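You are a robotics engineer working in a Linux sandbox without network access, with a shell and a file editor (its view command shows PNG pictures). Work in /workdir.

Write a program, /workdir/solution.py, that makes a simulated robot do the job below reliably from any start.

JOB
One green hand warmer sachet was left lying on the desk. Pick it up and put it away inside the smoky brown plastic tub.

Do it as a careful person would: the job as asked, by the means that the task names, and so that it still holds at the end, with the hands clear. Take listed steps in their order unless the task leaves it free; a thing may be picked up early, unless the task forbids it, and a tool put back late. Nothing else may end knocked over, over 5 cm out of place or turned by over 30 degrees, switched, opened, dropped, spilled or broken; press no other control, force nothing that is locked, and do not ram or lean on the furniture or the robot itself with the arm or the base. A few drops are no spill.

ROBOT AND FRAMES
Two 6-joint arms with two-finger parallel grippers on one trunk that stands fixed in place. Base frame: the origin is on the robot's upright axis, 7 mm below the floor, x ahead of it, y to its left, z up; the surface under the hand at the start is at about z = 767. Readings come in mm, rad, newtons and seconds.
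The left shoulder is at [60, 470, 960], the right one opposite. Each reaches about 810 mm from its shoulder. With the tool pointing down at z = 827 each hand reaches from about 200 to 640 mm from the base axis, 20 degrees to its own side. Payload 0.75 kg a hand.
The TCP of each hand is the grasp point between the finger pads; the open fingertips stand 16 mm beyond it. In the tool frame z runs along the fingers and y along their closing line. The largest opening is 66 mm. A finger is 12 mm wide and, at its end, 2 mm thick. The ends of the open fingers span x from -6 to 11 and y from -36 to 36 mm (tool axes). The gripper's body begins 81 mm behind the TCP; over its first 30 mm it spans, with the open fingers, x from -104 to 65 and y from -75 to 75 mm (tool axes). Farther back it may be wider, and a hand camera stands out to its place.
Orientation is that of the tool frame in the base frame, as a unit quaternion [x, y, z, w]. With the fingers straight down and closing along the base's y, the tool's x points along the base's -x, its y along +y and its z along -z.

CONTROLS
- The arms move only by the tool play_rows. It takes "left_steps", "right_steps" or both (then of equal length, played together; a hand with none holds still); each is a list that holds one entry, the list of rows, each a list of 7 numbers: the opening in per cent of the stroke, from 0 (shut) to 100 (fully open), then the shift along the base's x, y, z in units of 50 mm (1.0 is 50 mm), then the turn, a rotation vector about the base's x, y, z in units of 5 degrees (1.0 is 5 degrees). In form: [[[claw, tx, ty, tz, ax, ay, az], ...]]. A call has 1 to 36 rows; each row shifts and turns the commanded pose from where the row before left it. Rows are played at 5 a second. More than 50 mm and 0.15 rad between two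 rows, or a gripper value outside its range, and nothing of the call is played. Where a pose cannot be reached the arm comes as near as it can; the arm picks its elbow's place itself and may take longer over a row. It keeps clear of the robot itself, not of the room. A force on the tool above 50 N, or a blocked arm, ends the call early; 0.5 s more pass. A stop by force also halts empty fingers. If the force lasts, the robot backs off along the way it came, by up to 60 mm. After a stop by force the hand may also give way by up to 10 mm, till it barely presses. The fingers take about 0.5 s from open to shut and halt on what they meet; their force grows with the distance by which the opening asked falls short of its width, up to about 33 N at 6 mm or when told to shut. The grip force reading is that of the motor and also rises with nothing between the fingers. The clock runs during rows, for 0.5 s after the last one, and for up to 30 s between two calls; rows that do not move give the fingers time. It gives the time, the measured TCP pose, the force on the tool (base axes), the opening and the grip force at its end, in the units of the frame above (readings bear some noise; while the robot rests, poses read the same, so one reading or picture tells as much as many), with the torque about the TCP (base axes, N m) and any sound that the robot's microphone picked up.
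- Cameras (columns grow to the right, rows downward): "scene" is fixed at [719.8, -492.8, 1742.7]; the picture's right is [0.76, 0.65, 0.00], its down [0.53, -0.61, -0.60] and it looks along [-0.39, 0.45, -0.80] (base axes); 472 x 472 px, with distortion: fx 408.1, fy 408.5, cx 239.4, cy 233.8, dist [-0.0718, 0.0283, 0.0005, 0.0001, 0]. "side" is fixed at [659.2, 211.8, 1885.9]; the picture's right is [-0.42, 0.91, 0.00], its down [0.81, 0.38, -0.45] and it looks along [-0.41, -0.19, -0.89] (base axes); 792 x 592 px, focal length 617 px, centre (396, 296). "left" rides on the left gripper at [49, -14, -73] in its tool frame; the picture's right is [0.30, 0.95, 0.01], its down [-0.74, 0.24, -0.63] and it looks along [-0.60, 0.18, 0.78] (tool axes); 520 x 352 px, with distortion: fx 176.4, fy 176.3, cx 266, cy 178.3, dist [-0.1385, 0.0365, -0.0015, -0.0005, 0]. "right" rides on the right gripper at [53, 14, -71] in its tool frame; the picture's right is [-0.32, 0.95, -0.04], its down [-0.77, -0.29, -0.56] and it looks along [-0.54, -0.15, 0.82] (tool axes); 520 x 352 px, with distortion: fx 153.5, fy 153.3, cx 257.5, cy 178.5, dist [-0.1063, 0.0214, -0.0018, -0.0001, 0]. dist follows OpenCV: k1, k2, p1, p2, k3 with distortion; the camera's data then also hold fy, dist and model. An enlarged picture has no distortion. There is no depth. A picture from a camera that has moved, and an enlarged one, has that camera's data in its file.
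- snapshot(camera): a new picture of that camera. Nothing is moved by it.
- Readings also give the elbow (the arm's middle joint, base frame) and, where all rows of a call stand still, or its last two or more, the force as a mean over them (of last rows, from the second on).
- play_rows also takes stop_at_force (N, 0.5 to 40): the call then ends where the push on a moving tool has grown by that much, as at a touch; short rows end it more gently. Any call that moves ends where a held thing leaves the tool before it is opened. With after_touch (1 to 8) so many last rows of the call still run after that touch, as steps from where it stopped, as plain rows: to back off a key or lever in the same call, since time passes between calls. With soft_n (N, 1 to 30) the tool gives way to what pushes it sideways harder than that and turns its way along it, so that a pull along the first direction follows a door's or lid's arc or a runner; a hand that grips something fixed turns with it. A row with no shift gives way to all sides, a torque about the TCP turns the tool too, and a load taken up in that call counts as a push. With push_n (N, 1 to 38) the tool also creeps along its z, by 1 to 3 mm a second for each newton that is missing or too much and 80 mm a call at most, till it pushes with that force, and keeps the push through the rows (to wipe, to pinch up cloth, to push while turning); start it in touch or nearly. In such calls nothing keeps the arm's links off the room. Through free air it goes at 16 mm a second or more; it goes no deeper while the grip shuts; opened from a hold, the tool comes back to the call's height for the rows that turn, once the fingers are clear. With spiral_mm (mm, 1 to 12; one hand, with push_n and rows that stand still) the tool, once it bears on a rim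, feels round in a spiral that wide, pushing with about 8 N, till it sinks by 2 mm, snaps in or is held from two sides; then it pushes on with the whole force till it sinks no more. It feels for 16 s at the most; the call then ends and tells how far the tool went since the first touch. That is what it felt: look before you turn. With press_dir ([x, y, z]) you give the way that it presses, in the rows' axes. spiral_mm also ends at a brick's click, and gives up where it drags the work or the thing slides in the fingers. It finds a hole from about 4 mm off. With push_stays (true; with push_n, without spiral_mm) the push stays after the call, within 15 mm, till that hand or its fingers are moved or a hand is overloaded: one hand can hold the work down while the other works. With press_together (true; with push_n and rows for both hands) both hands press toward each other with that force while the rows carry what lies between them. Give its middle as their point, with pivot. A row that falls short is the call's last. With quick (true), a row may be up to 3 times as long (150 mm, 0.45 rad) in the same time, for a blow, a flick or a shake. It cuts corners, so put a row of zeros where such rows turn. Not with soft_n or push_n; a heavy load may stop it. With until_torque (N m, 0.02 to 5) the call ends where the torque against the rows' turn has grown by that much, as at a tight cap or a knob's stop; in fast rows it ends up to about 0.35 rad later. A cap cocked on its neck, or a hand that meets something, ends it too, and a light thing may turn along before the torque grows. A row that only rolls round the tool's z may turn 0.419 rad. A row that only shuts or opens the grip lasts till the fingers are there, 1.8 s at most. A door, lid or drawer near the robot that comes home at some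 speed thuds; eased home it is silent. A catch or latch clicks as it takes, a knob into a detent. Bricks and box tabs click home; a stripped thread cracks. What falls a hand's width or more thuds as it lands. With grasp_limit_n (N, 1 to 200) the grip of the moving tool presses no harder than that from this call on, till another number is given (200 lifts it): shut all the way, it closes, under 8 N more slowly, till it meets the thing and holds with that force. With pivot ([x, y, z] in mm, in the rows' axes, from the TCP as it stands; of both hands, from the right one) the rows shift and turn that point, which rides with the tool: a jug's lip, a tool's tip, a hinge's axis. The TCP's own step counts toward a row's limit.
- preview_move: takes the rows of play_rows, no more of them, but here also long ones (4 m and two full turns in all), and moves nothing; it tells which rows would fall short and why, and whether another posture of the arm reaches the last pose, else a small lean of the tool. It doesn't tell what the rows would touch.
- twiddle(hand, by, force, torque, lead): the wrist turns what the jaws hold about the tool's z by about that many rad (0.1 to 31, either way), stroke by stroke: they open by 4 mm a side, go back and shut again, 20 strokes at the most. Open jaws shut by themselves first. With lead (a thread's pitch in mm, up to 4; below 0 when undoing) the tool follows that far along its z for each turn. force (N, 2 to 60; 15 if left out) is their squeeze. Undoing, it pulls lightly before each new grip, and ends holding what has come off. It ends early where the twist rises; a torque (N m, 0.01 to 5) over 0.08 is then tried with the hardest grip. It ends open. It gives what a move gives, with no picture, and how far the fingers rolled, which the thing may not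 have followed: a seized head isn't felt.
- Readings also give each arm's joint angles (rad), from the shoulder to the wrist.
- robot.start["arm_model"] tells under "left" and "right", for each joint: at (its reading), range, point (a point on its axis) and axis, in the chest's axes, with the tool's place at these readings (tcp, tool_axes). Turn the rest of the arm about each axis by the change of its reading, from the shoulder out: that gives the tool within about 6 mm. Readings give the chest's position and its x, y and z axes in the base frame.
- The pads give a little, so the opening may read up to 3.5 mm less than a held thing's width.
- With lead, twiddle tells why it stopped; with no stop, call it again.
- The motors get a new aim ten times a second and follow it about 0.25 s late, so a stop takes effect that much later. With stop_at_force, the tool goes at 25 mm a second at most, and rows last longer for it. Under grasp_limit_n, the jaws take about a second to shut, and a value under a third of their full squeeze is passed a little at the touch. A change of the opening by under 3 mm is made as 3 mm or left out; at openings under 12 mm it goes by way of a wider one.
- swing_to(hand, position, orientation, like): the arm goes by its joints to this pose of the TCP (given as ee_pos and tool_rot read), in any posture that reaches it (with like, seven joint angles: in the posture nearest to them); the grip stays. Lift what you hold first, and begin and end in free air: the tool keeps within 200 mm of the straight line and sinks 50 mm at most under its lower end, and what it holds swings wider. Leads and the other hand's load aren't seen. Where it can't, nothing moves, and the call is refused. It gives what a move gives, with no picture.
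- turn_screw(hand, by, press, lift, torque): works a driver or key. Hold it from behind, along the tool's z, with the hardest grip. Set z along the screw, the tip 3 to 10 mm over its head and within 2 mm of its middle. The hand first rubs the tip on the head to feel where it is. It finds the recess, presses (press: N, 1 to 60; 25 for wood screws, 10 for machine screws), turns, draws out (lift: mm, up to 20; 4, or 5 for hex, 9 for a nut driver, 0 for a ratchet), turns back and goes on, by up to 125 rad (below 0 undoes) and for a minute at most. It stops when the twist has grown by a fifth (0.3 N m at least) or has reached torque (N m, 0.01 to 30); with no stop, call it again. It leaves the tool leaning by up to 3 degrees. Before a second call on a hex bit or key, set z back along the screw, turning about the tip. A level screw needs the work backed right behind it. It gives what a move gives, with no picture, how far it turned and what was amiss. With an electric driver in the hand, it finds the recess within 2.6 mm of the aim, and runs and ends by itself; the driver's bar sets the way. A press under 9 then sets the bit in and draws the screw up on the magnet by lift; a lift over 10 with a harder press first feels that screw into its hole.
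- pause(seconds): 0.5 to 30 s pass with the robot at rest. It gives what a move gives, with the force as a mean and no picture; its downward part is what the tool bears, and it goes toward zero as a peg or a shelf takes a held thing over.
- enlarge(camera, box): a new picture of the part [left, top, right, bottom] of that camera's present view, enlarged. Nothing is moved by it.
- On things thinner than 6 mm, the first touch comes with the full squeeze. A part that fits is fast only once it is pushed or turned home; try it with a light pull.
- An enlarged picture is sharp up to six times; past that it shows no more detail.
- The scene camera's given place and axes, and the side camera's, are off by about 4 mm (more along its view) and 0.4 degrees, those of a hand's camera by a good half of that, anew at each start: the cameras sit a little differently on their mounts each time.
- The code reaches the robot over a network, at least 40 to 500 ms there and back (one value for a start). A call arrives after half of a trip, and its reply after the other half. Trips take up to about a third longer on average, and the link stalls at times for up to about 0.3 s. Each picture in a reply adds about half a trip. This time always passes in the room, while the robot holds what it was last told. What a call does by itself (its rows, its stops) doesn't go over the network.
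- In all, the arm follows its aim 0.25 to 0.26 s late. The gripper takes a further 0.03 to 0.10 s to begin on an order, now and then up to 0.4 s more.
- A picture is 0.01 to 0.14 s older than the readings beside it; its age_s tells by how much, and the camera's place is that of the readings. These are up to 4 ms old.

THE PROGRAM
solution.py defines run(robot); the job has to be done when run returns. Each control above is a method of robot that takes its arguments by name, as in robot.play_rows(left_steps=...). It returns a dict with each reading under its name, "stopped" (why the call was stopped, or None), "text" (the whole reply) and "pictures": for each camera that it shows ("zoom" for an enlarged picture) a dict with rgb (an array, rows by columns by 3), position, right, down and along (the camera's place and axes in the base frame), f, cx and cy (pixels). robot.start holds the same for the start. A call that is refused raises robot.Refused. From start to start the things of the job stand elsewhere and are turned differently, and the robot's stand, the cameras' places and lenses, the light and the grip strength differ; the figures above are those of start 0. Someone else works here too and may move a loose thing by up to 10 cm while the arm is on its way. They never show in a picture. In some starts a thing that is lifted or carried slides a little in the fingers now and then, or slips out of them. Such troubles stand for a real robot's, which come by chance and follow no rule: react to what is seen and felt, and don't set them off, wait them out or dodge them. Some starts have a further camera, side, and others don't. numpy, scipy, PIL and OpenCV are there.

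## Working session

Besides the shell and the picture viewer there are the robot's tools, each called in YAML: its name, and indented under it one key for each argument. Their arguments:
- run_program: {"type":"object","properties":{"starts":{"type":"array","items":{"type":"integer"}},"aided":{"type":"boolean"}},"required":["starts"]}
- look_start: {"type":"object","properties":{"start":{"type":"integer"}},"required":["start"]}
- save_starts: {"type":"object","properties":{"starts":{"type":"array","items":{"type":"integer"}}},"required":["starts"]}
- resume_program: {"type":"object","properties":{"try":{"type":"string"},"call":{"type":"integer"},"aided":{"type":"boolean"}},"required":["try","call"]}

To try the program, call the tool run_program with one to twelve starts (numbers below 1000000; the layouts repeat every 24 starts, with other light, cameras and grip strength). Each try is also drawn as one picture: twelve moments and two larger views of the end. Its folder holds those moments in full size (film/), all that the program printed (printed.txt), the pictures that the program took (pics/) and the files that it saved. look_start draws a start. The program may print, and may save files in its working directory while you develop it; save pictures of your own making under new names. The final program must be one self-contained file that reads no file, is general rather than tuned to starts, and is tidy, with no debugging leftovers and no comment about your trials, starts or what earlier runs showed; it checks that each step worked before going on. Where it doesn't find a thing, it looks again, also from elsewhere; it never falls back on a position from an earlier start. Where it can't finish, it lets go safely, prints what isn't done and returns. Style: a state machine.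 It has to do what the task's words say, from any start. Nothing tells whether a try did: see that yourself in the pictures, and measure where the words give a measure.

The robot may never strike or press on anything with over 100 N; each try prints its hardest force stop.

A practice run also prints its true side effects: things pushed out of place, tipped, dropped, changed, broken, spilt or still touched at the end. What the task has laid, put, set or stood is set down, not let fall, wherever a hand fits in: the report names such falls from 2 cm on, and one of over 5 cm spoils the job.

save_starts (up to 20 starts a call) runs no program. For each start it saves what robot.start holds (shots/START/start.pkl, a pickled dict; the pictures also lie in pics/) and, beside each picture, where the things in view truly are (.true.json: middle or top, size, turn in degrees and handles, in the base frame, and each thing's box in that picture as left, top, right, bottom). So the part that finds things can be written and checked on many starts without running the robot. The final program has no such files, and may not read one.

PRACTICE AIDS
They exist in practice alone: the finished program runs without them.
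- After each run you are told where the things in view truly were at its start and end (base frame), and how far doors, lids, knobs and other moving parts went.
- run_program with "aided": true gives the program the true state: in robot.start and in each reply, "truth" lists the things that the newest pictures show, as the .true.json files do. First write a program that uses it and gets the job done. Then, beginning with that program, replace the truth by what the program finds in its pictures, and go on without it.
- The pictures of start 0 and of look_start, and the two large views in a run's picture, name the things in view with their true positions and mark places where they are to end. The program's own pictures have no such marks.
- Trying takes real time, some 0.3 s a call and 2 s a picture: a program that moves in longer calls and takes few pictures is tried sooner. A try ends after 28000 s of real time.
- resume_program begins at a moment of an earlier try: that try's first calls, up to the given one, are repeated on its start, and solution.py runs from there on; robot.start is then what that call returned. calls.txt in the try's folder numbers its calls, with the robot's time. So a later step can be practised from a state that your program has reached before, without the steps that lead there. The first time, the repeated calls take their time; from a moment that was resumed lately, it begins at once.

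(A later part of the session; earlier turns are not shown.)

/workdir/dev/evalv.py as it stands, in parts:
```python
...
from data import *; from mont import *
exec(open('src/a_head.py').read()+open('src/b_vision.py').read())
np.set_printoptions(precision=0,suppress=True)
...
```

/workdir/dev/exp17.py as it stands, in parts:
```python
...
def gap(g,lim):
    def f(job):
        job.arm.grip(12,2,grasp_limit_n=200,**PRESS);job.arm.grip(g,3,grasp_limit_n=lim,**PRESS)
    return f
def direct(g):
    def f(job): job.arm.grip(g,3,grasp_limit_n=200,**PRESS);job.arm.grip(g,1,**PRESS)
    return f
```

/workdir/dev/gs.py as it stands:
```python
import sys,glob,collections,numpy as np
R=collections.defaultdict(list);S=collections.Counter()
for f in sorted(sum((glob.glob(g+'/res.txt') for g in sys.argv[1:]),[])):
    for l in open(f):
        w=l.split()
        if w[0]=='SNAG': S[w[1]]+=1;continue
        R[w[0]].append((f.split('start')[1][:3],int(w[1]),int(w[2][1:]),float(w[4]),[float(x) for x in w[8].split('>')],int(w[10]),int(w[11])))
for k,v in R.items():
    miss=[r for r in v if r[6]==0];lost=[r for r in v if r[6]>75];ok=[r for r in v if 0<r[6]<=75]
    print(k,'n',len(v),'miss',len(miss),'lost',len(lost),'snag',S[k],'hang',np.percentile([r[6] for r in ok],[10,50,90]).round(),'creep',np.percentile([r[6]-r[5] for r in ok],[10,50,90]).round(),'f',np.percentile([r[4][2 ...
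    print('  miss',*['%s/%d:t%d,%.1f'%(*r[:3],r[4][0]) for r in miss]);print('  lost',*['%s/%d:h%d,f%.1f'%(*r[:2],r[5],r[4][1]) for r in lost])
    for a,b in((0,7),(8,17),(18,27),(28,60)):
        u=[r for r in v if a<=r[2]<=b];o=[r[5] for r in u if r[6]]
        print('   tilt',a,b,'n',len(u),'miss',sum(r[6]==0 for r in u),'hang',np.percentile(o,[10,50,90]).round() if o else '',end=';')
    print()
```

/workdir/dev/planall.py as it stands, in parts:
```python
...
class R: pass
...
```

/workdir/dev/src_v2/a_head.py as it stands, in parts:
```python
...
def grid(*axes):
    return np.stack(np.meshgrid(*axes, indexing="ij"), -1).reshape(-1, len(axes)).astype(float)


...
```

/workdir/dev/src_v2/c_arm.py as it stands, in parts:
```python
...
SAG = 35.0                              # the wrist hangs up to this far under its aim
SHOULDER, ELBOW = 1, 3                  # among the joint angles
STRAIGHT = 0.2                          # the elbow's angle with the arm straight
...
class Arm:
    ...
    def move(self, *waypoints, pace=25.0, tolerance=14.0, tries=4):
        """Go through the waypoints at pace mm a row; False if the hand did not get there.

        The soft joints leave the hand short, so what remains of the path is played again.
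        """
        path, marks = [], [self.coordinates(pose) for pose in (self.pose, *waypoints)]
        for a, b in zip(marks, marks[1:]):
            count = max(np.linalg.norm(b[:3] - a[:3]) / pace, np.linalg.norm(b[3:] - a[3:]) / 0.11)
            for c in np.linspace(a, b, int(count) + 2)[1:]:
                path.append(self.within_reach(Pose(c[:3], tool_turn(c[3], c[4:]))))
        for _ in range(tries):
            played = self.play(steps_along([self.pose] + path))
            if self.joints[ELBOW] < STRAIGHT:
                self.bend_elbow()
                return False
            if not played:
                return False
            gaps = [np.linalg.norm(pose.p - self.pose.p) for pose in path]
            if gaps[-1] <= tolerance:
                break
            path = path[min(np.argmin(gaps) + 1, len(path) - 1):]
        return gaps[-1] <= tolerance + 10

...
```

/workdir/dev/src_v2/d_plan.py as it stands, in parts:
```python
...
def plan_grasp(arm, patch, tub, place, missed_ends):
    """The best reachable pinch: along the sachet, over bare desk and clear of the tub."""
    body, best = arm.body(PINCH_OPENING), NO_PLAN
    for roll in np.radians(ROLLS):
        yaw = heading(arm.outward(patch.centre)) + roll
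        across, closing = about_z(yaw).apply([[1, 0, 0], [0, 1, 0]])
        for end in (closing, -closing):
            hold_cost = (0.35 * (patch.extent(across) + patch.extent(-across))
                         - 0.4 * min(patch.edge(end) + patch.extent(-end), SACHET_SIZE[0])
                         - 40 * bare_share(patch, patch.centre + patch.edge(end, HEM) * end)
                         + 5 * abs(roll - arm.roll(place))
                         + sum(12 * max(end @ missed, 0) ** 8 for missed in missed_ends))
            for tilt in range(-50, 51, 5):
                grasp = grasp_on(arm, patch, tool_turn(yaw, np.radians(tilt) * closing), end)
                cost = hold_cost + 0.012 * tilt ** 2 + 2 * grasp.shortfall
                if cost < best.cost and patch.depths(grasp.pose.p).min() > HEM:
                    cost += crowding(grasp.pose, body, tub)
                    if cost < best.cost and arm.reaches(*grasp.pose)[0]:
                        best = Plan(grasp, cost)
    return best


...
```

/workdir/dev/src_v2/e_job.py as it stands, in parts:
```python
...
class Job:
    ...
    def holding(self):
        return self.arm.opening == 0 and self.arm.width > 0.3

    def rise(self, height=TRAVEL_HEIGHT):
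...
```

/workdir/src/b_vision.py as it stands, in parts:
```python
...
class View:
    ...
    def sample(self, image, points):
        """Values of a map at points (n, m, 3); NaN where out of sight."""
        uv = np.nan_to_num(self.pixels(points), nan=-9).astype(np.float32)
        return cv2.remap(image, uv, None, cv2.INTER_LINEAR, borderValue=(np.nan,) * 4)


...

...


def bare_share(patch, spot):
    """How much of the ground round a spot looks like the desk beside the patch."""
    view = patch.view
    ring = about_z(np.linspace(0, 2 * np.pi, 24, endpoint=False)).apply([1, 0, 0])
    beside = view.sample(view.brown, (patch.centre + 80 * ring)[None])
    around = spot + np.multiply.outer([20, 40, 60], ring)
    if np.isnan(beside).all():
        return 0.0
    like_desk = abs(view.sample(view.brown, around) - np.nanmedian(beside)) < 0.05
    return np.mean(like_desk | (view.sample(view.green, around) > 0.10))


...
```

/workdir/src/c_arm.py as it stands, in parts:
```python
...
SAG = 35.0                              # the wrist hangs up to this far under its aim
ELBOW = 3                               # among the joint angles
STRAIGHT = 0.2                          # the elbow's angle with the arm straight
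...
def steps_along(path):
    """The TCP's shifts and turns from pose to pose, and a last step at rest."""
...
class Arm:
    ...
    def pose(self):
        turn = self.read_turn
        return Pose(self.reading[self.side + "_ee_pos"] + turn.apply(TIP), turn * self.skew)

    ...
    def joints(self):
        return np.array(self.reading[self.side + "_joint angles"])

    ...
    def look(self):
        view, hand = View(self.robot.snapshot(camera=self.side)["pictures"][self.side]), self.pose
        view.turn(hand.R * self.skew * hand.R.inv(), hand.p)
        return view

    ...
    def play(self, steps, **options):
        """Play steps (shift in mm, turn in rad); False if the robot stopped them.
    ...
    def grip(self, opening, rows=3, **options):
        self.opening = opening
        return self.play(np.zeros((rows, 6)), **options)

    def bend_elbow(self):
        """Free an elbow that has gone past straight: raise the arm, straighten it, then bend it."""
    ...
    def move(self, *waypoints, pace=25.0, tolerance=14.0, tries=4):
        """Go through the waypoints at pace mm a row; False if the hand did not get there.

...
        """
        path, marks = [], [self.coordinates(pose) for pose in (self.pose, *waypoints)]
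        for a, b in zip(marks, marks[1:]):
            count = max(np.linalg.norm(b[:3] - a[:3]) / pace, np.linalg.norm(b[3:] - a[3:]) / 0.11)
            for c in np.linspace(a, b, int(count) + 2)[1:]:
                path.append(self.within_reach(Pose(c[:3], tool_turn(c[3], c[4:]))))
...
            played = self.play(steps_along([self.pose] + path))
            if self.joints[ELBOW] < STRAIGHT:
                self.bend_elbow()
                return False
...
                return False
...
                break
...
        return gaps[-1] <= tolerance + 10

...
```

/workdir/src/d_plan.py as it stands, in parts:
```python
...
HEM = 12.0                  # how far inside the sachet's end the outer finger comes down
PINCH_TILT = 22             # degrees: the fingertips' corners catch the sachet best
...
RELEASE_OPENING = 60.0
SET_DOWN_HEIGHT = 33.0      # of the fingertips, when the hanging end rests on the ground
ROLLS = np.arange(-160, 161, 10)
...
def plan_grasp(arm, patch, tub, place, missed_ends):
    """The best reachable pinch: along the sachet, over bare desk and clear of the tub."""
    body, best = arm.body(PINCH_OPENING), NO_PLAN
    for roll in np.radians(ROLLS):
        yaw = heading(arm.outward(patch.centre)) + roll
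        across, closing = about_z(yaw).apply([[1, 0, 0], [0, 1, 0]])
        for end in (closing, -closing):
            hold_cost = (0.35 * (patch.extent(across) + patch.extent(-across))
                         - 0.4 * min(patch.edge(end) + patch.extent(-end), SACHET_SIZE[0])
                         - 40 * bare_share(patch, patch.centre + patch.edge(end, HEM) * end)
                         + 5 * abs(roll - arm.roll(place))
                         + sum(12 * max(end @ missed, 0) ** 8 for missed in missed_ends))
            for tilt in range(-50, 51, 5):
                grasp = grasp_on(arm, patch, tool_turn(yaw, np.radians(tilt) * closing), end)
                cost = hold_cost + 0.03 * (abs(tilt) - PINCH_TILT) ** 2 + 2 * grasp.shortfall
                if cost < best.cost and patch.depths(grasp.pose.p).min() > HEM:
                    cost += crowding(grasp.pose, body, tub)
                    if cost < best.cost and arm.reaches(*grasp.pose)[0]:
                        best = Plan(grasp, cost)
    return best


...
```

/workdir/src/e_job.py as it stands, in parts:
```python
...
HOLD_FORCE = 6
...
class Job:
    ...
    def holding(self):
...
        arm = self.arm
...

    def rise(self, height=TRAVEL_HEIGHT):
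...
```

```bash
cd /workdir; rm -rf dev/src_v2; cp -r src dev/src_v2; python - <<'E'
def sub(p,*pairs):
    s=open(p).read()
    for a,b in pairs:
        assert s.count(a)==1,(p,a,s.count(a))
        s=s.replace(a,b)
    open(p,'w').write(s)
sub('src/b_vision.py',('''def bare_share(patch, spot):''','''def green_at(view, point):
    """Whether the view shows something green right at a point."""
    around = point + grid(*[range(-8, 9, 2)] * 3)
    return np.mean(view.sample(view.green, around[None]) > 0.10) > 0.03


def bare_share(patch, spot):'''))
sub('src/c_arm.py',('''        The soft joints leave the hand short, so what remains of the path is played again.
''','''        The soft joints leave the hand short, and the robot stops when a light hold seems lost
        to it, so what remains of the path is played again.
'''),('''        for _ in range(tries):
            played = self.play(steps_along([self.pose] + path))
            if self.joints[ELBOW] < STRAIGHT:
                self.bend_elbow()
                return False
            if not played:
                return False
            gaps = [np.linalg.norm(pose.p - self.pose.p) for pose in path]
            if gaps[-1] <= tolerance:
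                break
            path = path[min(np.argmin(gaps) + 1, len(path) - 1):]
''','''        for _ in range(tries + 8):
            played = self.play(steps_along([self.pose] + path))
            if self.joints[ELBOW] < STRAIGHT:
                self.bend_elbow()
                return False
            if not played and "held thing" not in self.reading["stopped"]:
                return False
            tries -= played
            gaps = np.array([np.linalg.norm(pose.p - self.pose.p) for pose in path])
            angles = np.array([(pose.R * self.pose.R.inv()).magnitude() for pose in path])
            if played and gaps[-1] <= tolerance or tries == 0:
                break
            path = path[min(np.argmin(gaps + 40 * angles) + 1, len(path) - 1):]
'''),('SHOULDER, ELBOW = 1, 3                  # among','ELBOW = 3                               # among'))
sub('src/d_plan.py',('0.012 * tilt ** 2','0.03 * (abs(tilt) - PINCH_TILT) ** 2'),
('RELEASE_OPENING = 60.0\n','PINCH_TILT = 22             # degrees: the fingertips\' corners catch the sachet best\nHOLD_GAP = 8.0              # a harder squeeze presses the fold out of the fingers\nRELEASE_OPENING = 60.0\n'))
sub('src/e_job.py',('''        return self.arm.opening == 0 and self.arm.width > 0.3
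''','''        """Whether the sachet hangs in the fingers. Where none is seen, they shut to feel for it."""
        arm = self.arm
        if arm.opening == HOLD_GAP and not green_at(arm.look(), arm.pose.p):
            arm.grip(0, grasp_limit_n=HOLD_FORCE)
        return arm.opening <= HOLD_GAP and arm.width > 0.3
'''))
E
cat > dev/v2.py <<'E'
VAR=dict(g8=dict(do=gap(8,200)),g6=dict(do=gap(6,200)),d8=dict(do=direct(8)))
REPS=3
E
dev/build.sh 0 0 "dev/exp17.py dev/v2.py"; python dev/planall.py | cut -c1-28 | tr '\n' ';'
```

```text
1084 solution.py
0 | r -43 g [-111   20] p [ ;1 | r 19 g [162  20] p [-18 ;2 | r -15 g [-39  20] p [-24;3 | r -43 g [-80  15] p [ 0 ;4 | r -40 g [69 25] p [ 0  6;5 | r -38 g [-18  20] p [ 0 ;6 | r -39 g [-51  20] p [ 0 ;7 | r -10 g [70 35] p [ 0  6;8 | r -30 g [-111   20] p [ ;9 | r 34 g [39 35] p [ 36 -1;10 | r -19 g [-18  20] p [-3;11 | r -23 g [-100   20] p [;12 | r -43 g [-33  20] p [ 0;13 | r -42 g [51 20] p [ 0 -;14 | r 8 g [161  15] p [30  ;15 | r -23 g [-49   5] p [ 6;16 | r -14 g [ 2 30] p [ 30 ;17 | r -34 g [-111   25] p [;18 | r -38 g [-80  15] p [-2;19 | r -27 g [-109   20] p [;20 | r 2 g [-111   25] p [-3;21 | r -32 g [-149   25] p [;22 | r 12 g [40 35] p [ 0 -6;23 | r -6 g [-49  35] p [24 ;
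```

run_program:
  starts: [336,348,342,346,349,351,354,358,360,372]
  aided: true

```text
start 336: the program ran to its end; ended at 297 s after 220 calls; force stops 0; side effects: none; picture: runs/046_start336/film.png
truly, at the start (base frame, mm): hand warmer sachet middle [446.0, -417.0, 771.0], turned 78.0 degrees; smoky brown tub middle [368.0, -215.0, 828.0], turned -160.0 degrees
truly, at the end (base frame, mm): hand warmer sachet middle [530.0, -311.0, 772.0]; smoky brown tub middle [368.0, -215.0, 828.0], turned -160.0 degrees; mug middle [623.0, -405.0, 815.0], turned 177.0 degrees; lid middle [782.0, -346.0, 977.0], turned -47.0 degrees; water bottle middle [782.0, -346.0, 874.0], turned -47.0 degrees; desk lamp middle [754.0, -192.0, 995.0], turned -86.0 degrees; side unit top drawer middle [485.0, -360.0, 626.0], slid to 0.0 (shut 0.0, open 360.0); desk lamp switch middle [829.0, -234.0, 789.0], slid to -0.0 (shut 0.0, open 2.0); desk fan speed dial middle [757.0, -623.0, 814.0], turned to 0.0 degrees (shut 0.0, open 120.0); desk fan vanes middle [785.0, -621.0, 1032.0], turned to 0.0 degrees (shut 0.0, open 180.0); desk lamp cord middle [933.0, -346.0, 784.0]; desk fan middle [827.0, -618.0, 967.0], turned -86.0 degrees
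truly, parts that move: side unit top drawer slides from 0 (shut) to 360 (open) mm: 0 at the start, 0 to 0 on the way, 0 at the end; desk fan speed dial turns from 0 (shut) to 120 (open) degrees: 0 at the start, 0 to 0 on the way, 0 at the end; side unit middle drawer slides from 0 (shut) to 360 (open) mm: 27.5 at the start, 27.5 to 27.5 on the way, 27.5 at the end; desk fan vanes turns from 0 (shut) to 180 (open) degrees: 0 at the start, 0 to 0 on the way, 0 at the end; desk lamp switch slides from 0 (shut) to 2 (open) mm: -0 at the start, -0 to -0 on the way, -0 at the end

start 348: the program ran to its end; ended at 385 s after 250 calls; force stops 0; side effects: warmer was dropped, not set down; hand warmer sachet was let fall 10 cm into its place; picture: runs/046_start348/film.png
truly, at the start (base frame, mm): hand warmer sachet middle [401.0, -529.0, 759.0], turned 140.0 degrees; smoky brown tub middle [337.0, -221.0, 817.0], turned 23.0 degrees; lid middle [688.0, -363.0, 966.0], turned -87.0 degrees; mug middle [532.0, -391.0, 803.0], turned -159.0 degrees
truly, at the end (base frame, mm): hand warmer sachet middle [428.0, -460.0, 777.0]; smoky brown tub middle [337.0, -221.0, 817.0], turned 23.0 degrees; mug middle [532.0, -391.0, 803.0], turned -159.0 degrees
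truly, parts that move: side unit top drawer slides from 0 (shut) to 360 (open) mm: 43.3 at the start, 43.3 to 43.3 on the way, 43.3 at the end; desk fan speed dial turns from 0 (shut) to 120 (open) degrees: 0 at the start, 0 to 0 on the way, 0 at the end; desk fan vanes turns from 0 (shut) to 180 (open) degrees: 0 at the start, 0 to 0 on the way, 0 at the end; side unit middle drawer slides from 0 (shut) to 360 (open) mm: 0 at the start, 0 to 0 on the way, 0 at the end; desk lamp switch slides from 0 (shut) to 2 (open) mm: -0 at the start, -0 to -0 on the way, -0 at the end
no pinch 8 bac sur cho ! R

start 342: the program ran to its end; ended at 369 s after 212 calls; force stops 0; side effects: none; picture: runs/046_start342/film.png
truly, at the start (base frame, mm): hand warmer sachet middle [580.0, -242.0, 771.0], turned 160.0 degrees; smoky brown tub middle [467.0, -32.0, 828.0], turned 36.0 degrees
truly, at the end (base frame, mm): hand warmer sachet middle [589.0, -220.0, 777.0]; smoky brown tub middle [467.0, -32.0, 828.0], turned 36.0 degrees
truly, parts that move: side unit top drawer slides from 0 (shut) to 360 (open) mm: 0 at the start, 0 to 0 on the way, 0 at the end; desk fan speed dial turns from 0 (shut) to 120 (open) degrees: 0 at the start, 0 to 0 on the way, 0 at the end; desk fan vanes turns from 0 (shut) to 180 (open) degrees: 0 at the start, 0 to 0 on the way, 0 at the end
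no pinch 5 ali ! bac sur !

start 346: the program ran to its end; ended at 439 s after 263 calls; force stops 0; side effects: warmer on the floor; picture: runs/046_start346/film.png
truly, at the start (base frame, mm): hand warmer sachet middle [520.0, -122.0, 758.0], turned -169.0 degrees; smoky brown tub middle [446.0, 72.0, 816.0], turned -139.0 degrees
truly, at the end (base frame, mm): hand warmer sachet middle [299.0, -321.0, 0.0]; smoky brown tub middle [446.0, 72.0, 816.0], turned -139.0 degrees
truly, parts that move: side unit top drawer slides from 0 (shut) to 360 (open) mm: 0 at the start, 0 to 0 on the way, 0 at the end; desk fan speed dial turns from 0 (shut) to 120 (open) degrees: 0 at the start, 0 to 0 on the way, 0 at the end
no pinch 7 ali ! bac sur !

start 349: the program ran to its end; ended at 530 s after 326 calls; force stops 0; side effects: none; picture: runs/046_start349/film.png
truly, at the start (base frame, mm): hand warmer sachet middle [551.0, -186.0, 755.0], turned -103.0 degrees; smoky brown tub middle [386.0, 12.0, 813.0], turned 136.0 degrees
truly, at the end (base frame, mm): hand warmer sachet middle [531.0, -144.0, 759.0]; smoky brown tub middle [386.0, 12.0, 813.0], turned 136.0 degrees; mug middle [684.0, 66.0, 799.0], turned -86.0 degrees; side unit top drawer middle [585.0, 4.0, 611.0], slid to 0.0 (shut 0.0, open 360.0); desk fan speed dial middle [963.0, -8.0, 799.0], turned to 0.0 degrees (shut 0.0, open 120.0); lid middle [835.0, 192.0, 962.0], turned -12.0 degrees; water bottle middle [835.0, 192.0, 858.0], turned -12.0 degrees
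truly, parts that move: side unit top drawer slides from 0 (shut) to 360 (open) mm: 0 at the start, 0 to 0 on the way, 0 at the end; desk fan speed dial turns from 0 (shut) to 120 (open) degrees: 0 at the start, 0 to 0 on the way, 0 at the end; side unit middle drawer slides from 0 (shut) to 360 (open) mm: 0 at the start, 0 to 0 on the way, 0 at the end; desk fan vanes turns from 0 (shut) to 180 (open) degrees: 0 at the start, 0 to 0 on the way, 0 at the end

start 351: the program ran to its end; ended at 189 s after 86 calls; force stops 0; side effects: warmer on the floor; warmer was dropped, not set down; hand warmer sachet was let fall 76 cm into its place; picture: runs/046_start351/film.png
truly, at the start (base frame, mm): hand warmer sachet middle [559.0, -177.0, 773.0], turned 160.0 degrees; smoky brown tub middle [424.0, -4.0, 830.0], turned 140.0 degrees
truly, at the end (base frame, mm): hand warmer sachet middle [350.0, -462.0, 14.0]; smoky brown tub middle [424.0, -4.0, 830.0], turned 140.0 degrees
truly, parts that move: side unit top drawer slides from 0 (shut) to 360 (open) mm: 0 at the start, 0 to 0 on the way, 0 at the end; desk fan speed dial turns from 0 (shut) to 120 (open) degrees: 0 at the start, 0 to 0 on the way, 0 at the end; side unit middle drawer slides from 0 (shut) to 360 (open) mm: 54.7 at the start, 54.7 to 54.7 on the way, 54.7 at the end; kitchen scale tare button slides from 0 (shut) to 2 (open) mm: -0 at the start, -0 to -0 on the way, -0 at the end
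no pinch 1 ! bac sur cho R

start 354: the program ran to its end; ended at 474 s after 292 calls; force stops 0; side effects: warmer was dropped, not set down; hand warmer sachet was let fall 15 cm into its place; picture: runs/046_start354/film.png
truly, at the start (base frame, mm): hand warmer sachet middle [489.0, -120.0, 755.0], turned -37.0 degrees; smoky brown tub middle [406.0, 70.0, 813.0], turned -121.0 degrees
truly, at the end (base frame, mm): hand warmer sachet middle [511.0, -121.0, 760.0]; smoky brown tub middle [406.0, 70.0, 813.0], turned -121.0 degrees; mug middle [708.0, -19.0, 799.0], turned -150.0 degrees; side unit top drawer middle [543.0, -44.0, 610.0], slid to 55.0 (shut 0.0, open 360.0); water bottle middle [786.0, 106.0, 858.0], turned -88.0 degrees; lid middle [786.0, 106.0, 962.0], turned -88.0 degrees
truly, parts that move: side unit top drawer slides from 0 (shut) to 360 (open) mm: 55 at the start, 55 to 55 on the way, 55 at the end; desk fan speed dial turns from 0 (shut) to 120 (open) degrees: 0 at the start, 0 to 0 on the way, 0 at the end; side unit middle drawer slides from 0 (shut) to 360 (open) mm: 61.4 at the start, 61.4 to 61.4 on the way, 61.4 at the end

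start 358: the program ran to its end; ended at 708 s after 394 calls; force stops 0; side effects: the hand isn't clear of warmer; picture: runs/046_start358/film.png
truly, at the start (base frame, mm): hand warmer sachet middle [634.0, -131.0, 772.0], turned -23.0 degrees; smoky brown tub middle [478.0, 21.0, 830.0], turned 125.0 degrees
truly, at the end (base frame, mm): hand warmer sachet middle [573.0, -149.0, 779.0]; smoky brown tub middle [478.0, 21.0, 830.0], turned 125.0 degrees; side unit top drawer middle [644.0, -4.0, 628.0], slid to 0.0 (shut 0.0, open 360.0); mug middle [773.0, 30.0, 816.0], turned -120.0 degrees; water bottle middle [839.0, 123.0, 875.0], turned -60.0 degrees; lid middle [839.0, 123.0, 979.0], turned -60.0 degrees; side unit middle drawer middle [643.0, -5.0, 437.0], slid to 0.0 (shut 0.0, open 360.0)
truly, parts that move: side unit top drawer slides from 0 (shut) to 360 (open) mm: 0 at the start, 0 to 0 on the way, 0 at the end; desk fan speed dial turns from 0 (shut) to 120 (open) degrees: 0 at the start, 0 to 0 on the way, 0 at the end; side unit middle drawer slides from 0 (shut) to 360 (open) mm: 0 at the start, 0 to 0 on the way, 0 at the end; desk fan vanes turns from 0 (shut) to 180 (open) degrees: 0 at the start, 0 to 0 on the way, 0 at the end
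no pinch 5 ali tou ali tou ali

start 360: the program ran to its end; ended at 243 s after 170 calls; force stops 1, the hardest at 67 N; side effects: none; picture: runs/046_start360/film.png
truly, at the start (base frame, mm): hand warmer sachet middle [446.0, -417.0, 771.0], turned 78.0 degrees; smoky brown tub middle [368.0, -215.0, 828.0], turned -160.0 degrees; mug middle [633.0, -405.0, 815.0], turned 175.0 degrees; lid middle [782.0, -346.0, 977.0], turned -47.0 degrees; desk fan vanes middle [785.0, -621.0, 1032.0], turned to 0.0 degrees (shut 0.0, open 180.0)
truly, at the end (base frame, mm): hand warmer sachet middle [378.0, -431.0, 779.0]; smoky brown tub middle [368.0, -215.0, 828.0], turned -160.0 degrees
truly, parts that move: desk fan vanes turns from 0 (shut) to 180 (open) degrees: 0 at the start, 0 to 0 on the way, 0 at the end; side unit top drawer slides from 0 (shut) to 360 (open) mm: 0 at the start, 0 to 0 on the way, 0 at the end; desk fan speed dial turns from 0 (shut) to 120 (open) degrees: 0 at the start, 0 to 0 on the way, 0 at the end; desk lamp switch slides from 0 (shut) to 2 (open) mm: -0 at the start, -0 to -0 on the way, -0 at the end; side unit middle drawer slides from 0 (shut) to 360 (open) mm: 27.5 at the start, 27.5 to 27.5 on the way, 27.5 at the end
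no pinch 6 bac sur cho ! R

start 372: the program ran to its end; ended at 442 s after 262 calls; force stops 0; side effects: warmer was dropped, not set down; hand warmer sachet was let fall 8 cm into its place; picture: runs/046_start372/film.png
truly, at the start (base frame, mm): hand warmer sachet middle [401.0, -529.0, 759.0], turned 140.0 degrees; smoky brown tub middle [337.0, -221.0, 817.0], turned 23.0 degrees; lid middle [688.0, -363.0, 966.0], turned -87.0 degrees; mug middle [532.0, -391.0, 803.0], turned -159.0 degrees
truly, at the end (base frame, mm): hand warmer sachet middle [381.0, -501.0, 762.0]; smoky brown tub middle [337.0, -221.0, 817.0], turned 23.0 degrees; mug middle [540.0, -387.0, 803.0], turned -160.0 degrees; side unit top drawer middle [382.0, -378.0, 614.0], slid to 43.3 (shut 0.0, open 360.0); water bottle middle [688.0, -363.0, 862.0], turned -87.0 degrees; lid middle [688.0, -363.0, 966.0], turned -87.0 degrees; desk fan speed dial middle [701.0, -632.0, 803.0], turned to 0.0 degrees (shut 0.0, open 120.0); desk fan vanes middle [730.0, -630.0, 1021.0], turned to 0.0 degrees (shut 0.0, open 180.0); desk fan middle [771.0, -626.0, 955.0], turned -85.0 degrees
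truly, parts that move: side unit top drawer slides from 0 (shut) to 360 (open) mm: 43.3 at the start, 43.3 to 43.3 on the way, 43.3 at the end; desk fan speed dial turns from 0 (shut) to 120 (open) degrees: 0 at the start, 0 to 0 on the way, 0 at the end; desk fan vanes turns from 0 (shut) to 180 (open) degrees: 0 at the start, 0 to 0 on the way, 0 at the end; side unit middle drawer slides from 0 (shut) to 360 (open) mm: 0 at the start, 0 to 0 on the way, 0 at the end; desk lamp switch slides from 0 (shut) to 2 (open) mm: -0 at the start, -0 to -0 on the way, -0 at the end
```

```bash
cd /workdir; python dev/gs.py 'runs/046*'
```

```text
d8 n 23 miss 9 lost 0 snag 0 hang [15. 25. 34.] creep [0. 2. 4.] f [0.3 0.3 1.3 3.2]
  miss 336/0:t20,0.6 336/3:t20,0.6 336/6:t25,0.1 348/3:t20,0.0 349/3:t20,4.3 354/2:t20,5.0 354/5:t15,4.6 360/3:t20,0.4 372/3:t20,0.8
  lost
   tilt 0 7 n 0 miss 0 hang ;   tilt 8 17 n 1 miss 1 hang ;   tilt 18 27 n 20 miss 8 hang [18. 24. 33.];   tilt 28 60 n 2 miss 0 hang [ 4. 10. 16.];
g8 n 21 miss 6 lost 2 snag 0 hang [12. 20. 28.] creep [-1.  0.  4.] f [0.1 0.2 1.  2.3]
  miss 336/4:t25,0.1 336/7:t25,0.0 348/1:t20,1.1 360/1:t20,0.1 360/4:t25,9.4 372/4:t20,0.0
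  lost 346/5:h22,f1.4 372/7:h17,f10.0
   tilt 0 7 n 0 miss 0 hang ;   tilt 8 17 n 2 miss 0 hang [24. 28. 33.];   tilt 18 27 n 18 miss 6 hang [11. 18. 22.];   tilt 28 60 n 1 miss 0 hang [16. 16. 16.];
g6 n 24 miss 4 lost 2 snag 0 hang [14. 22. 30.] creep [-1.  0.  4.] f [0.  0.2 1.1 2.9]
  miss 336/5:t25,0.0 336/8:t25,0.1 348/5:t20,12.3 372/8:t20,10.4
  lost 351/0:h38,f0.5 354/7:h36,f1.6
   tilt 0 7 n 0 miss 0 hang ;   tilt 8 17 n 2 miss 0 hang [27. 32. 37.];   tilt 18 27 n 19 miss 4 hang [15. 21. 31.];   tilt 28 60 n 3 miss 0 hang [13. 16. 24.];
```

```bash
cd /workdir; cat > dev/lg <<'E'
#!/bin/bash
sed 's/ F \[[^]]*\]//; s/ T \[.*//; s/stopped in row/!/; s/(hand): the held.*now the//' | grep -v -e '  moved' -e '  tub ' | dev/sq ${1:-130}
E
chmod +x dev/lg; sed -n '/VARIANT/,$p' runs/046_start351/log.txt | dev/lg | head -52; cat runs/046_start346/res.txt;  tac runs/046_start346/log.txt | sed '/VARIANT/q' | tac | dev/lg | sed -n 12,50p
```

```text
VARIANT g6
 12 r 23.7 [0. 0. 0.] -> [555.7 -194.6 789.5] w 11.9 1.3 ! 2 (hand): the held thing left the tool; the commanded pose is now the S
 13 r 25.6 [0. 0. 0.] -> [559 -192.4 789.4] w 6.3 4.6 S [566 -178 775]
 14 r 27.5 [-0.9 -0.5 105.3] -> [553.3 -195.5 814.2] w 5 0.1 ! 4 (hand): the held thing left the tool; the commanded pose is now t
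 15 r 29.4 [4.8 2.6 80.5] -> [559.5 -191.2 877.4] w 5.2 0.4 S [563 -184 841]
 16 r 30.4 [-1.4 -1.7 17.3] -> [557.6 -193.3 894.3] w 5.2 0.5 S [561 -185 857]
 18 r 32.6 [-5.4 -3.1 89.4] -> [554.8 -193 987.2] w 5 0.1 S [560 -178 948]
 20 r 37.7 [2.8 -0.3 -92.9] -> [556.5 -196.3 914.4] w 5 0.1 S [503 -236 742]
 21 r 38.8 [1.1 3. -20.1] -> [558.3 -193.1 894.8] w 5 0.1 S [350 -462 14]
 23 r 43.9 [-6.1 -3.3 88.9] -> [551.7 -195.4 964.2] w 5 0 S [350 -462 14]
 24 r 44.9 [0.5 -1. 19.5] -> [552.4 -195.5 982.1] w 5 0.1 S [350 -462 14]
 26 r 50.1 [5.2 2.2 -87.8] -> [556.7 -194.9 914] w 5 0 S [350 -462 14]
 27 r 51.1 [0.9 1.6 -19.7] -> [558.5 -194.3 894.6] w 5 0.1 S [350 -462 14]
 29 r 55.1 [0. 0. 0.] -> [558.5 -194.3 894.6] w 5 0 S [350 -462 14]
 30 r 55.9 [0. 0. 0.] -> [558.7 -194 894.6] w 12.1 0.1 S [350 -462 14]
 31 r 56.9 [0. 0. 0.] -> [558.2 -194.3 894.6] w 22 0.1 S [350 -462 14]
 32 r 57.9 [0. 0. 0.] -> [557.5 -193.7 894.5] w 34 0.2 S [350 -462 14]
 33 r 59.4 [0. 0. 0.] -> [558.4 -193.4 892.8] w 46.1 0.1 S [350 -462 14]
 34 r 60.4 [0. 0. 0.] -> [557.8 -193.5 894.8] w 59.9 0.1 S [350 -462 14]
 35 r 61.6 [-0.4 -0.2 20. ] -> [556.6 -194 892.2] w 59.9 0.2 S [350 -462 14]
 36 r 62.6 [0.8 0.3 22.6] -> [557.7 -193.1 913.4] w 59.9 0 S [350 -462 14]
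 sachet 37 None
APPROACH
 38 r 65.8 [20.5 -11.8 -45.7] -> [578.5 -205.2 895.7] w 59.9 0.1 S [350 -462 14]
 39 r 66.8 [-0.3 0.3 -28. ] -> [577.1 -206 863.6] w 59.9 0.1 S [350 -462 14]
 grasp [549.3 -193.7 774. ] [-19.5 1.7 4.7 -0. ] [-0.3 -0.9 -0. ] err [25.2 -10.4 73.8]
ALIGN
 sachet 40 None
 FAIL the sachet or the tub did not stay in place
 grasp [549.3 -193.7 774. ] [-19.5 1.7 4.7 -0. ] [-0.3 -0.9 -0. ] err [25.2 -10.4 73.8]
BACK_OFF
 41 r 68.1 [0. 0. 0.] -> [577.3 -206 862.5] w 59.9 0.1 S [350 -462 14]
 42 r 70.7 [-3. -1.5 132.4] -> [579.4 -204.8 973] w 59.9 0.1 S [350 -462 14]
 43 r 71.7 [-5.1 -2.7 21.9] -> [574.6 -206.6 997.9] w 59.9 0 S [350 -462 14]
 44 r 75.7 [-292.2 -263.3 148.2] -> [288.4 -468.6 1168.6] w 59.9 0.1 S [350 -462 14]
SURVEY
 sachet 46 [435. -365.9 773.1] share 0.41 tips [-152.1 -131. ]
CHOOSE_ARM
APPROACH
 47 r 87.8 [149.7 102.4 -294.5] -> [429.2 -369.1 878.9] w 59.9 0 S [350 -462 14]
 grasp [435. -365.9 773.1] [175.5 1.6 19.9 -0. ] [-0.1 -1. 0. ] err [-9.4 -3.6 90. ]
ALIGN
 sachet 48 None
 FAIL the sachet or the tub did not stay in place
 grasp [435. -365.9 773.1] [175.5 1.6 19.9 -0. ] [-0.1 -1. 0. ] err [-9.4 -3.6 90. ]
BACK_OFF
 49 r 88.9 [0. 0. 0.] -> [429.2 -369.1 878.9] w 59.9 0.1 S [350 -462 14]
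 50 r 91.3 [0. 0. 116.] -> [428.4 -369.5 977.4] w 59.9 0.1 S [350 -462 14]
 51 r 92.4 [0.8 0.4 17.5] -> [429.7 -368.5 992.8] w 59.9 0 S [350 -462 14]
 52 r 99.2 [-147.3 -101.4 153.3] -> [287.3 -470.5 1161.1] w 59.9 0.1 S [350 -462 14]
SURVEY
 sachet 54 [435. -365.9 773.1] share 0.41 tips [-153.8 -131.3]
g6 0 t15 sh 0.99 w 5.8>5.8 f 0.4>0.8>0.8 hang 26 27
d8 1 t20 sh 0.89 w 8.0>7.0 f 3.8>0.3>0.4 hang 33 35
g8 2 t20 sh 0.89 w 7.2>7.0 f 1.1>0.9>0.6 hang 11 11
g6 3 t20 sh 0.64 w 6.2>6.5 f 2.8>2.9>3.1 hang 21 20
d8 4 t25 sh 0.63 w 10.0>8.2 f 4.8>2.3>3.0 hang 18 20
g8 5 t20 sh 0.35 w 7.8>7.2 f 2.4>1.4>0.1 hang 22 138
g6 6 t20 sh 0.18 w 7.8>6.5 f 3.8>3.0>3.4 hang 8 8
 236 r 395.5 [4.6 2.3 -88.2] -> [531.5 -204.9 892.4] w 6.5 3.1 S [532 -207 884]
 237 r 396.7 [4.1 0.8 -17.9] -> [535.9 -203.9 874.9] w 6.5 3.5 S [536 -206 867]
 239 r 400.8 [0. 0. 0.] -> [536.3 -203.7 874.8] w 6.5 3.4 S [536 -206 867]
 240 r 403.9 [3.4 87.3 -71.1] -> [540.1 -117.5 805.4] w 6.5 3.2 S [540 -120 797]
 241 r 405 [0. 0. 0.] -> [539.5 -117.5 803.8] w 11.8 1.1 S [540 -122 794]
 242 r 406 [0. 0. 0.] -> [540.5 -117.5 803.3] w 22 0.7 S [541 -125 786]
 243 r 407.1 [0. 0. 0.] -> [540.4 -117.4 803.9] w 34 0 S [534 -135 774]
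 244 r 408.2 [0. 0. 0.] -> [540.6 -117 804.4] w 46 0.1 S [531 -140 774]
 245 r 409.5 [0. 0. 0.] -> [540.2 -117.3 802.1] w 60 0 S [527 -144 773]
 246 r 411.8 [-1.2 -0.9 98.5] -> [539.6 -118.9 877.6] w 60 0.1 S [490 -138 775]
 247 r 413 [-0.6 0.7 23. ] -> [539.6 -116.3 901.2] w 60 0.1 S [490 -138 775]
 sachet 248 [485.8 -136.9 758.9] share 0.17 tips [-14.3 -73. ]
APPROACH
 249 r 418 [-8.4 -23.7 -55. ] -> [530.7 -141.6 869.7] w 60 0 S [490 -138 775]
 250 r 419 [0.5 1.6 -23.5] -> [530.6 -141.7 845.9] w 60 0 S [490 -138 775]
 grasp [485.8 -136.9 758.9] [-1.9 0.5 15. -0. ] [0. 1. 0.] err [40.4 -3.1 71.5]
ALIGN
 sachet 251 [483.4 -132.7 758.9] share 0.11 tips [-30.2 -39.1]
 252 r 422 [-41.3 9. -64.2] -> [491.4 -130.4 787.8] w 60 0.1 S [490 -138 775]
 sachet 253 [490.1 -144.8 758.9] share 0.11 tips [-4.9 -12.9]
 254 r 424.5 [6.8 -16.2 -0.6] -> [496.9 -145 787.4] w 60 0.1 S [299 -321 1]
 sachet 255 None
 FAIL the sachet or the tub did not stay in place
 grasp [491.7 -146.4 752.4] [-1.9 0.5 15. -0. ] [0. 1. 0.] err [-1.4 1.5 20.2]
BACK_OFF
 256 r 425.9 [0. 0. 0.] -> [496.9 -145 787.4] w 60 0.1 S [299 -321 0]
 257 r 429.4 [-2.7 -2.1 193.1] -> [495.5 -145.9 954.2] w 60 0.1 S [299 -321 0]
 258 r 430.7 [-1.3 -1.2 26.3] -> [495.1 -146.9 982.3] w 60 0.1 S [299 -321 0]
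 259 r 434.8 [-212.4 -323.1 163.5] -> [288 -469.2 1168.9] w 60 0 S [299 -321 0]
SURVEY
 sachet 261 None
 sachet 263 None
 FAIL the sachet was not found
```

```bash
cd /workdir; for f in runs/04[56]*/res.txt; do echo -n "${f:5:3}/${f:14:3}: "; awk '$1!="SNAG" && $5>0.8 {printf "%s:%s ", $1, ($12==0?"MISS":($12>75?"LOST"$11:$11))}' $f; echo; done; cat runs/046_start372/res.txt | sed -n 7,9p; grep -n -B6 -A2 'N' runs/046_start360/log.txt | grep -B6 -A2 'stopped.*force' | cut -c1-220 | head -12
```

```text
045/336: g8w:MISS cur:15 g8:36 g8w:MISS cur:23 g8:34 g8w:MISS cur:46 
045/337: cur:22 g8w:32 cur:23 g8w:17 g8w:25 
045/338: g8:27 g8w:35 cur:35 g8:30 
045/339: cur:25 g8:21 g8w:23 cur:24 g8:15 g8w:27 cur:13 
045/340: cur:28 g8:27 g8w:25 g8w:26 g8:MISS cur:LOST26 
045/341: cur:30 g8:26 g8w:MISS 
045/342: g8:26 g8w:MISS cur:29 
045/343: g8w:18 
045/344: g8w:22 cur:15 g8:33 cur:24 g8:24 g8:23 
045/346: g8:MISS g8w:MISS 
045/347: g8:24 g8w:22 cur:22 g8:23 g8w:24 cur:26 g8:25 g8w:23 cur:26 g8:24 g8w:27 cur:25 
045/348: g8w:MISS cur:37 
046/336: d8:MISS g8:29 
046/342: g6:29 d8:31 
046/346: g6:26 d8:33 g8:11 
046/348: d8:20 g8:MISS 
046/349: 
046/351: g6:LOST38 
046/354: g8:34 g6:25 d8:MISS d8:MISS g8:23 g6:LOST36 d8:20 
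046/358: g6:16 
046/360: d8:27 g8:MISS g6:32 d8:MISS 
046/372: d8:36 g8:15 g6:24 
d8 6 t20 sh 0.29 w 9.4>8.1 f 10.0>3.0>2.7 hang 12 14
g8 7 t20 sh 0.41 w 9.0>7.2 f 9.6>10.0>0.2 hang 17 126
g6 8 t20 sh 0.40 w 7.2>5.1 f 10.4>0.0>0.0 hang 110 0
169-TOUCH
170-    140 r 196.5 [0. 0. 0.] -> [325.6, -389.8, 796.7] F [2.4, 0.1, 7.1, 2.478] w 60.0 0.0  S [325.0, -389.0, 771.0] T [368.0, -215.0, 828.0]
171-    141 r 198.1 [0. 0. 0.] -> [326.9, -390.1, 791.3] F [-3.1, -4.1, 22.0, 2.48] w 60.9 1.7  S [325.0, -389.0, 771.0] T [368.0, -215.0, 828.0]
172-    142 r 199.6 [0. 0. 0.] -> [326.9, -390.4, 791.2] F [-1.9, -3.9, 23.1, 2.48] w 60.6 1.5  S [325.0, -389.0, 772.0] T [368.0, -215.0, 828.0]
173-  sachet 143 [ 325.6 -387.2  775.7] share 0.34 tips [-2.1  3.8]
174:VARIANT g6
175:    144 r 200.6 [0. 0. 0.] -> [317.0, -388.6, 790.4] F [-0.2, 1.5, 1.0, 2.494] w 20.3 3.2 stopped in row 1 (right hand): the force on the tool passed its limit at 67 N (the reading S [306.0, -387.0, 776.0] T [368.0, 
176-    145 r 201.9 [0. 0. 0.] -> [320.3, -387.4, 791.7] F [-0.7, 2.8, 1.8, 2.489] w 7.5 3.1 stopped in row 1 (right hand): the held thing left the tool; the commanded pose is now the S [311.0, -383.0, 779.0] T [368.0, -
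177-    146 r 202.9 [  0.    0.  105.4] -> [322.0, -388.9, 797.4] F [0.4, -1.7, 6.4, 2.487] w 5.2 0.1 stopped in row 2 (right hand): the held thing left the tool; the commanded pose is now the S [314.0, -384.0, 783.0] T 
```

```bash
cd /workdir; cat runs/031*/res.txt | sort | awk '$1!="SNAG"{a[$1]=a[$1]" "$(NF-1)"/"$NF} END{for(k in a) print k,a[k]}'; grep -n '^VAR' -A3 runs/031_start316/solution.py | cut -c1-400; for s in 045_start336 046_start336 046_start360 045_start348 045_start347 045_start343; do echo $s; grep -B3 -A2 -m1 VARIANT runs/$s/log.txt | sed 's/ T \[.*//; s/stopped.*now the/!/' | dev/sq 150 | grep -v VAR; done
```

```text
push15  4./4.] -6./7.] -5./4.] 7./5.]
hem5  8./3.] 7./7.] 3./8.] -0./-10.]
base  -6./13.] 9./9.] 5./13.] 3./-0.]
slow  -7./-0.] -8./11.] 4./11.] 6./7.]
push3  -8./10.] 3./8.] -3./-3.] 6./6.]
nopress  5./18.] 10./6.] 7./-4.] -10./19.]
op66  5./8.] -1./-6.] 1./-9.] -3./101.]
mid  0./9.] -1./-14.] 2./-1.] -38./100.]
1021:VAR=dict(base={},op66=dict(op=66.),mid=dict(op=66.,hem=24.),hem5=dict(op=66.,hem=6.),push15=dict(push=15,do=harder),push3=dict(push=2,do=harder),slow=dict(do=slow),nopress=dict(do=nopress))
045_start336
 8 r 15.6 [0. 0. 0.] -> [431.4 -412.1 785.7] F [-3.6 2.6 19.9 1.997] w 66 0.3 S [447 -414 772]
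 9 r 17.2 [0. 0. 0.] -> [431.7 -412.6 785.9] F [-2.6 2 12.5 1.997] w 66 0.1 S [447 -413 771]
 sachet 10 [442.3 -417. 769.9] share 0.97 tips [15.4 33.5]
 11 r 19.7 [0. 0. 0.] -> [432.2 -412.8 785] F [-2.9 1.6 12.3 1.997] w 12.4 1.9 S [445 -414 775]
 12 r 21.7 [0. 0. 0.] -> [432.6 -413.3 785] F [-2 1.5 12.9 1.995] w 8.5 2.5 S [445 -415 775]
046_start336
 13 r 26.2 [0. 0. 0.] -> [501.1 -346.1 788.4] F [-4.4 -3.1 18.7 1.831] w 60 1.5 S [514 -348 771]
 14 r 27.8 [0. 0. 0.] -> [500.8 -346.4 788.2] F [-2.1 -2.6 11.1 1.831] w 59.8 0.8 S [514 -348 771]
 sachet 15 [513.5 -351.2 774. ] share 0.92 tips [13.5 34.2]
 16 r 30.4 [0. 0. 0.] -> [500.2 -347.8 786.1] F [-5.1 -0.5 -0.1 1.834] w 7.1 0.4 ! S [509 -347 775]
 17 r 31.2 [0. 0. 0.] -> [500.2 -347.7 786.2] F [-5.5 -1 3.5 1.834] w 7.1 0.6 S [509 -347 775]
046_start360
 17 r 28.4 [0. 0. 0.] -> [383.7 -451.4 789.8] F [0.3 -1.4 7.2 2.295] w 59.7 0 S [367 -451 771]
 18 r 30 [0. 0. 0.] -> [383.8 -451.6 789.8] F [-1.4 -1.4 10.1 2.295] w 59.7 0.2 S [367 -451 771]
 sachet 19 [372.8 -448.8 773.9] share 0.96 tips [14.6 35.5]
 20 r 32 [0. 0. 0.] -> [380.4 -449.1 789] F [-2.5 0.7 4.8 2.299] w 6.4 0.1 ! S [368 -450 775]
 21 r 32.8 [0. 0. 0.] -> [381.6 -448.6 789.4] F [2 0 6.7 2.299] w 6.7 0.8 S [369 -450 775]
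045_start348
 15 r 26 [0. 0. 0.] -> [446.9 -540.6 773.8] F [3.4 -1.5 8.7 1.927] w 66 0.1 S [457 -528 760]
 16 r 27.6 [0. 0. 0.] -> [448 -540.7 773] F [2.4 -1 13.7 1.929] w 65.6 0 S [458 -528 760]
 sachet 17 [455.2 -530.6 757. ] share 1.07 tips [18.2 40.6]
 18 r 29.7 [0. 0. 0.] -> [449.1 -537.9 772.8] F [-0.4 2.9 12.1 1.929] w 12.6 2.2 S [453 -531 763]
 19 r 30.8 [0. 0. 0.] -> [448.8 -539.7 773.1] F [-4.4 0.7 0.7 1.929] w 7.5 0.2 ! S [454 -531 763]
045_start347
 9 r 17.6 [0. 0. 0.] -> [488.3 -79.6 780.8] F [10.9 8.4 12.7 0.799] w 60.2 0.8 S [498 -65 768]
 10 r 19.2 [0. 0. 0.] -> [488.3 -79.6 780.8] F [6.5 5.9 12.3 0.799] w 60.2 1.1 S [498 -65 768]
 sachet 11 [497.7 -67.6 764.8] share 1.06 tips [15.9 39.6]
 12 r 21.1 [0. 0. 0.] -> [490.7 -79 781.7] F [-13.1 -12.2 -0.5 0.799] w 11.2 0.1 ! S [497 -69 772]
 13 r 22.7 [0. 0. 0.] -> [494.6 -76.2 781.3] F [3.5 3.4 8.2 0.801] w 6.7 0.9 S [500 -66 772]
045_start343
 9 r 20.4 [0. 0. 0.] -> [545.9 -71.6 776.8] F [-1 -1.5 9.7 0.805] w 65.9 0 S [543 -61 763]
 10 r 22.1 [0. 0. 0.] -> [546.2 -71.5 776.6] F [-15.6 -11.4 13.1 0.805] w 65.6 0.1 S [543 -61 763]
 sachet 11 [541. -66.1 761.1] share 0.94 tips [7.3 21. ]
 12 r 24.6 [0. 0. 0.] -> [551.3 -73 777.5] F [-7.6 -6 2.6 0.803] w 12.4 1.1 ! S [555 -63 770]
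 13 r 26.2 [0. 0. 0.] -> [553.5 -70.4 778.2] F [3 0.8 6.9 0.803] w 7.3 2.5 S [556 -56 771]
```

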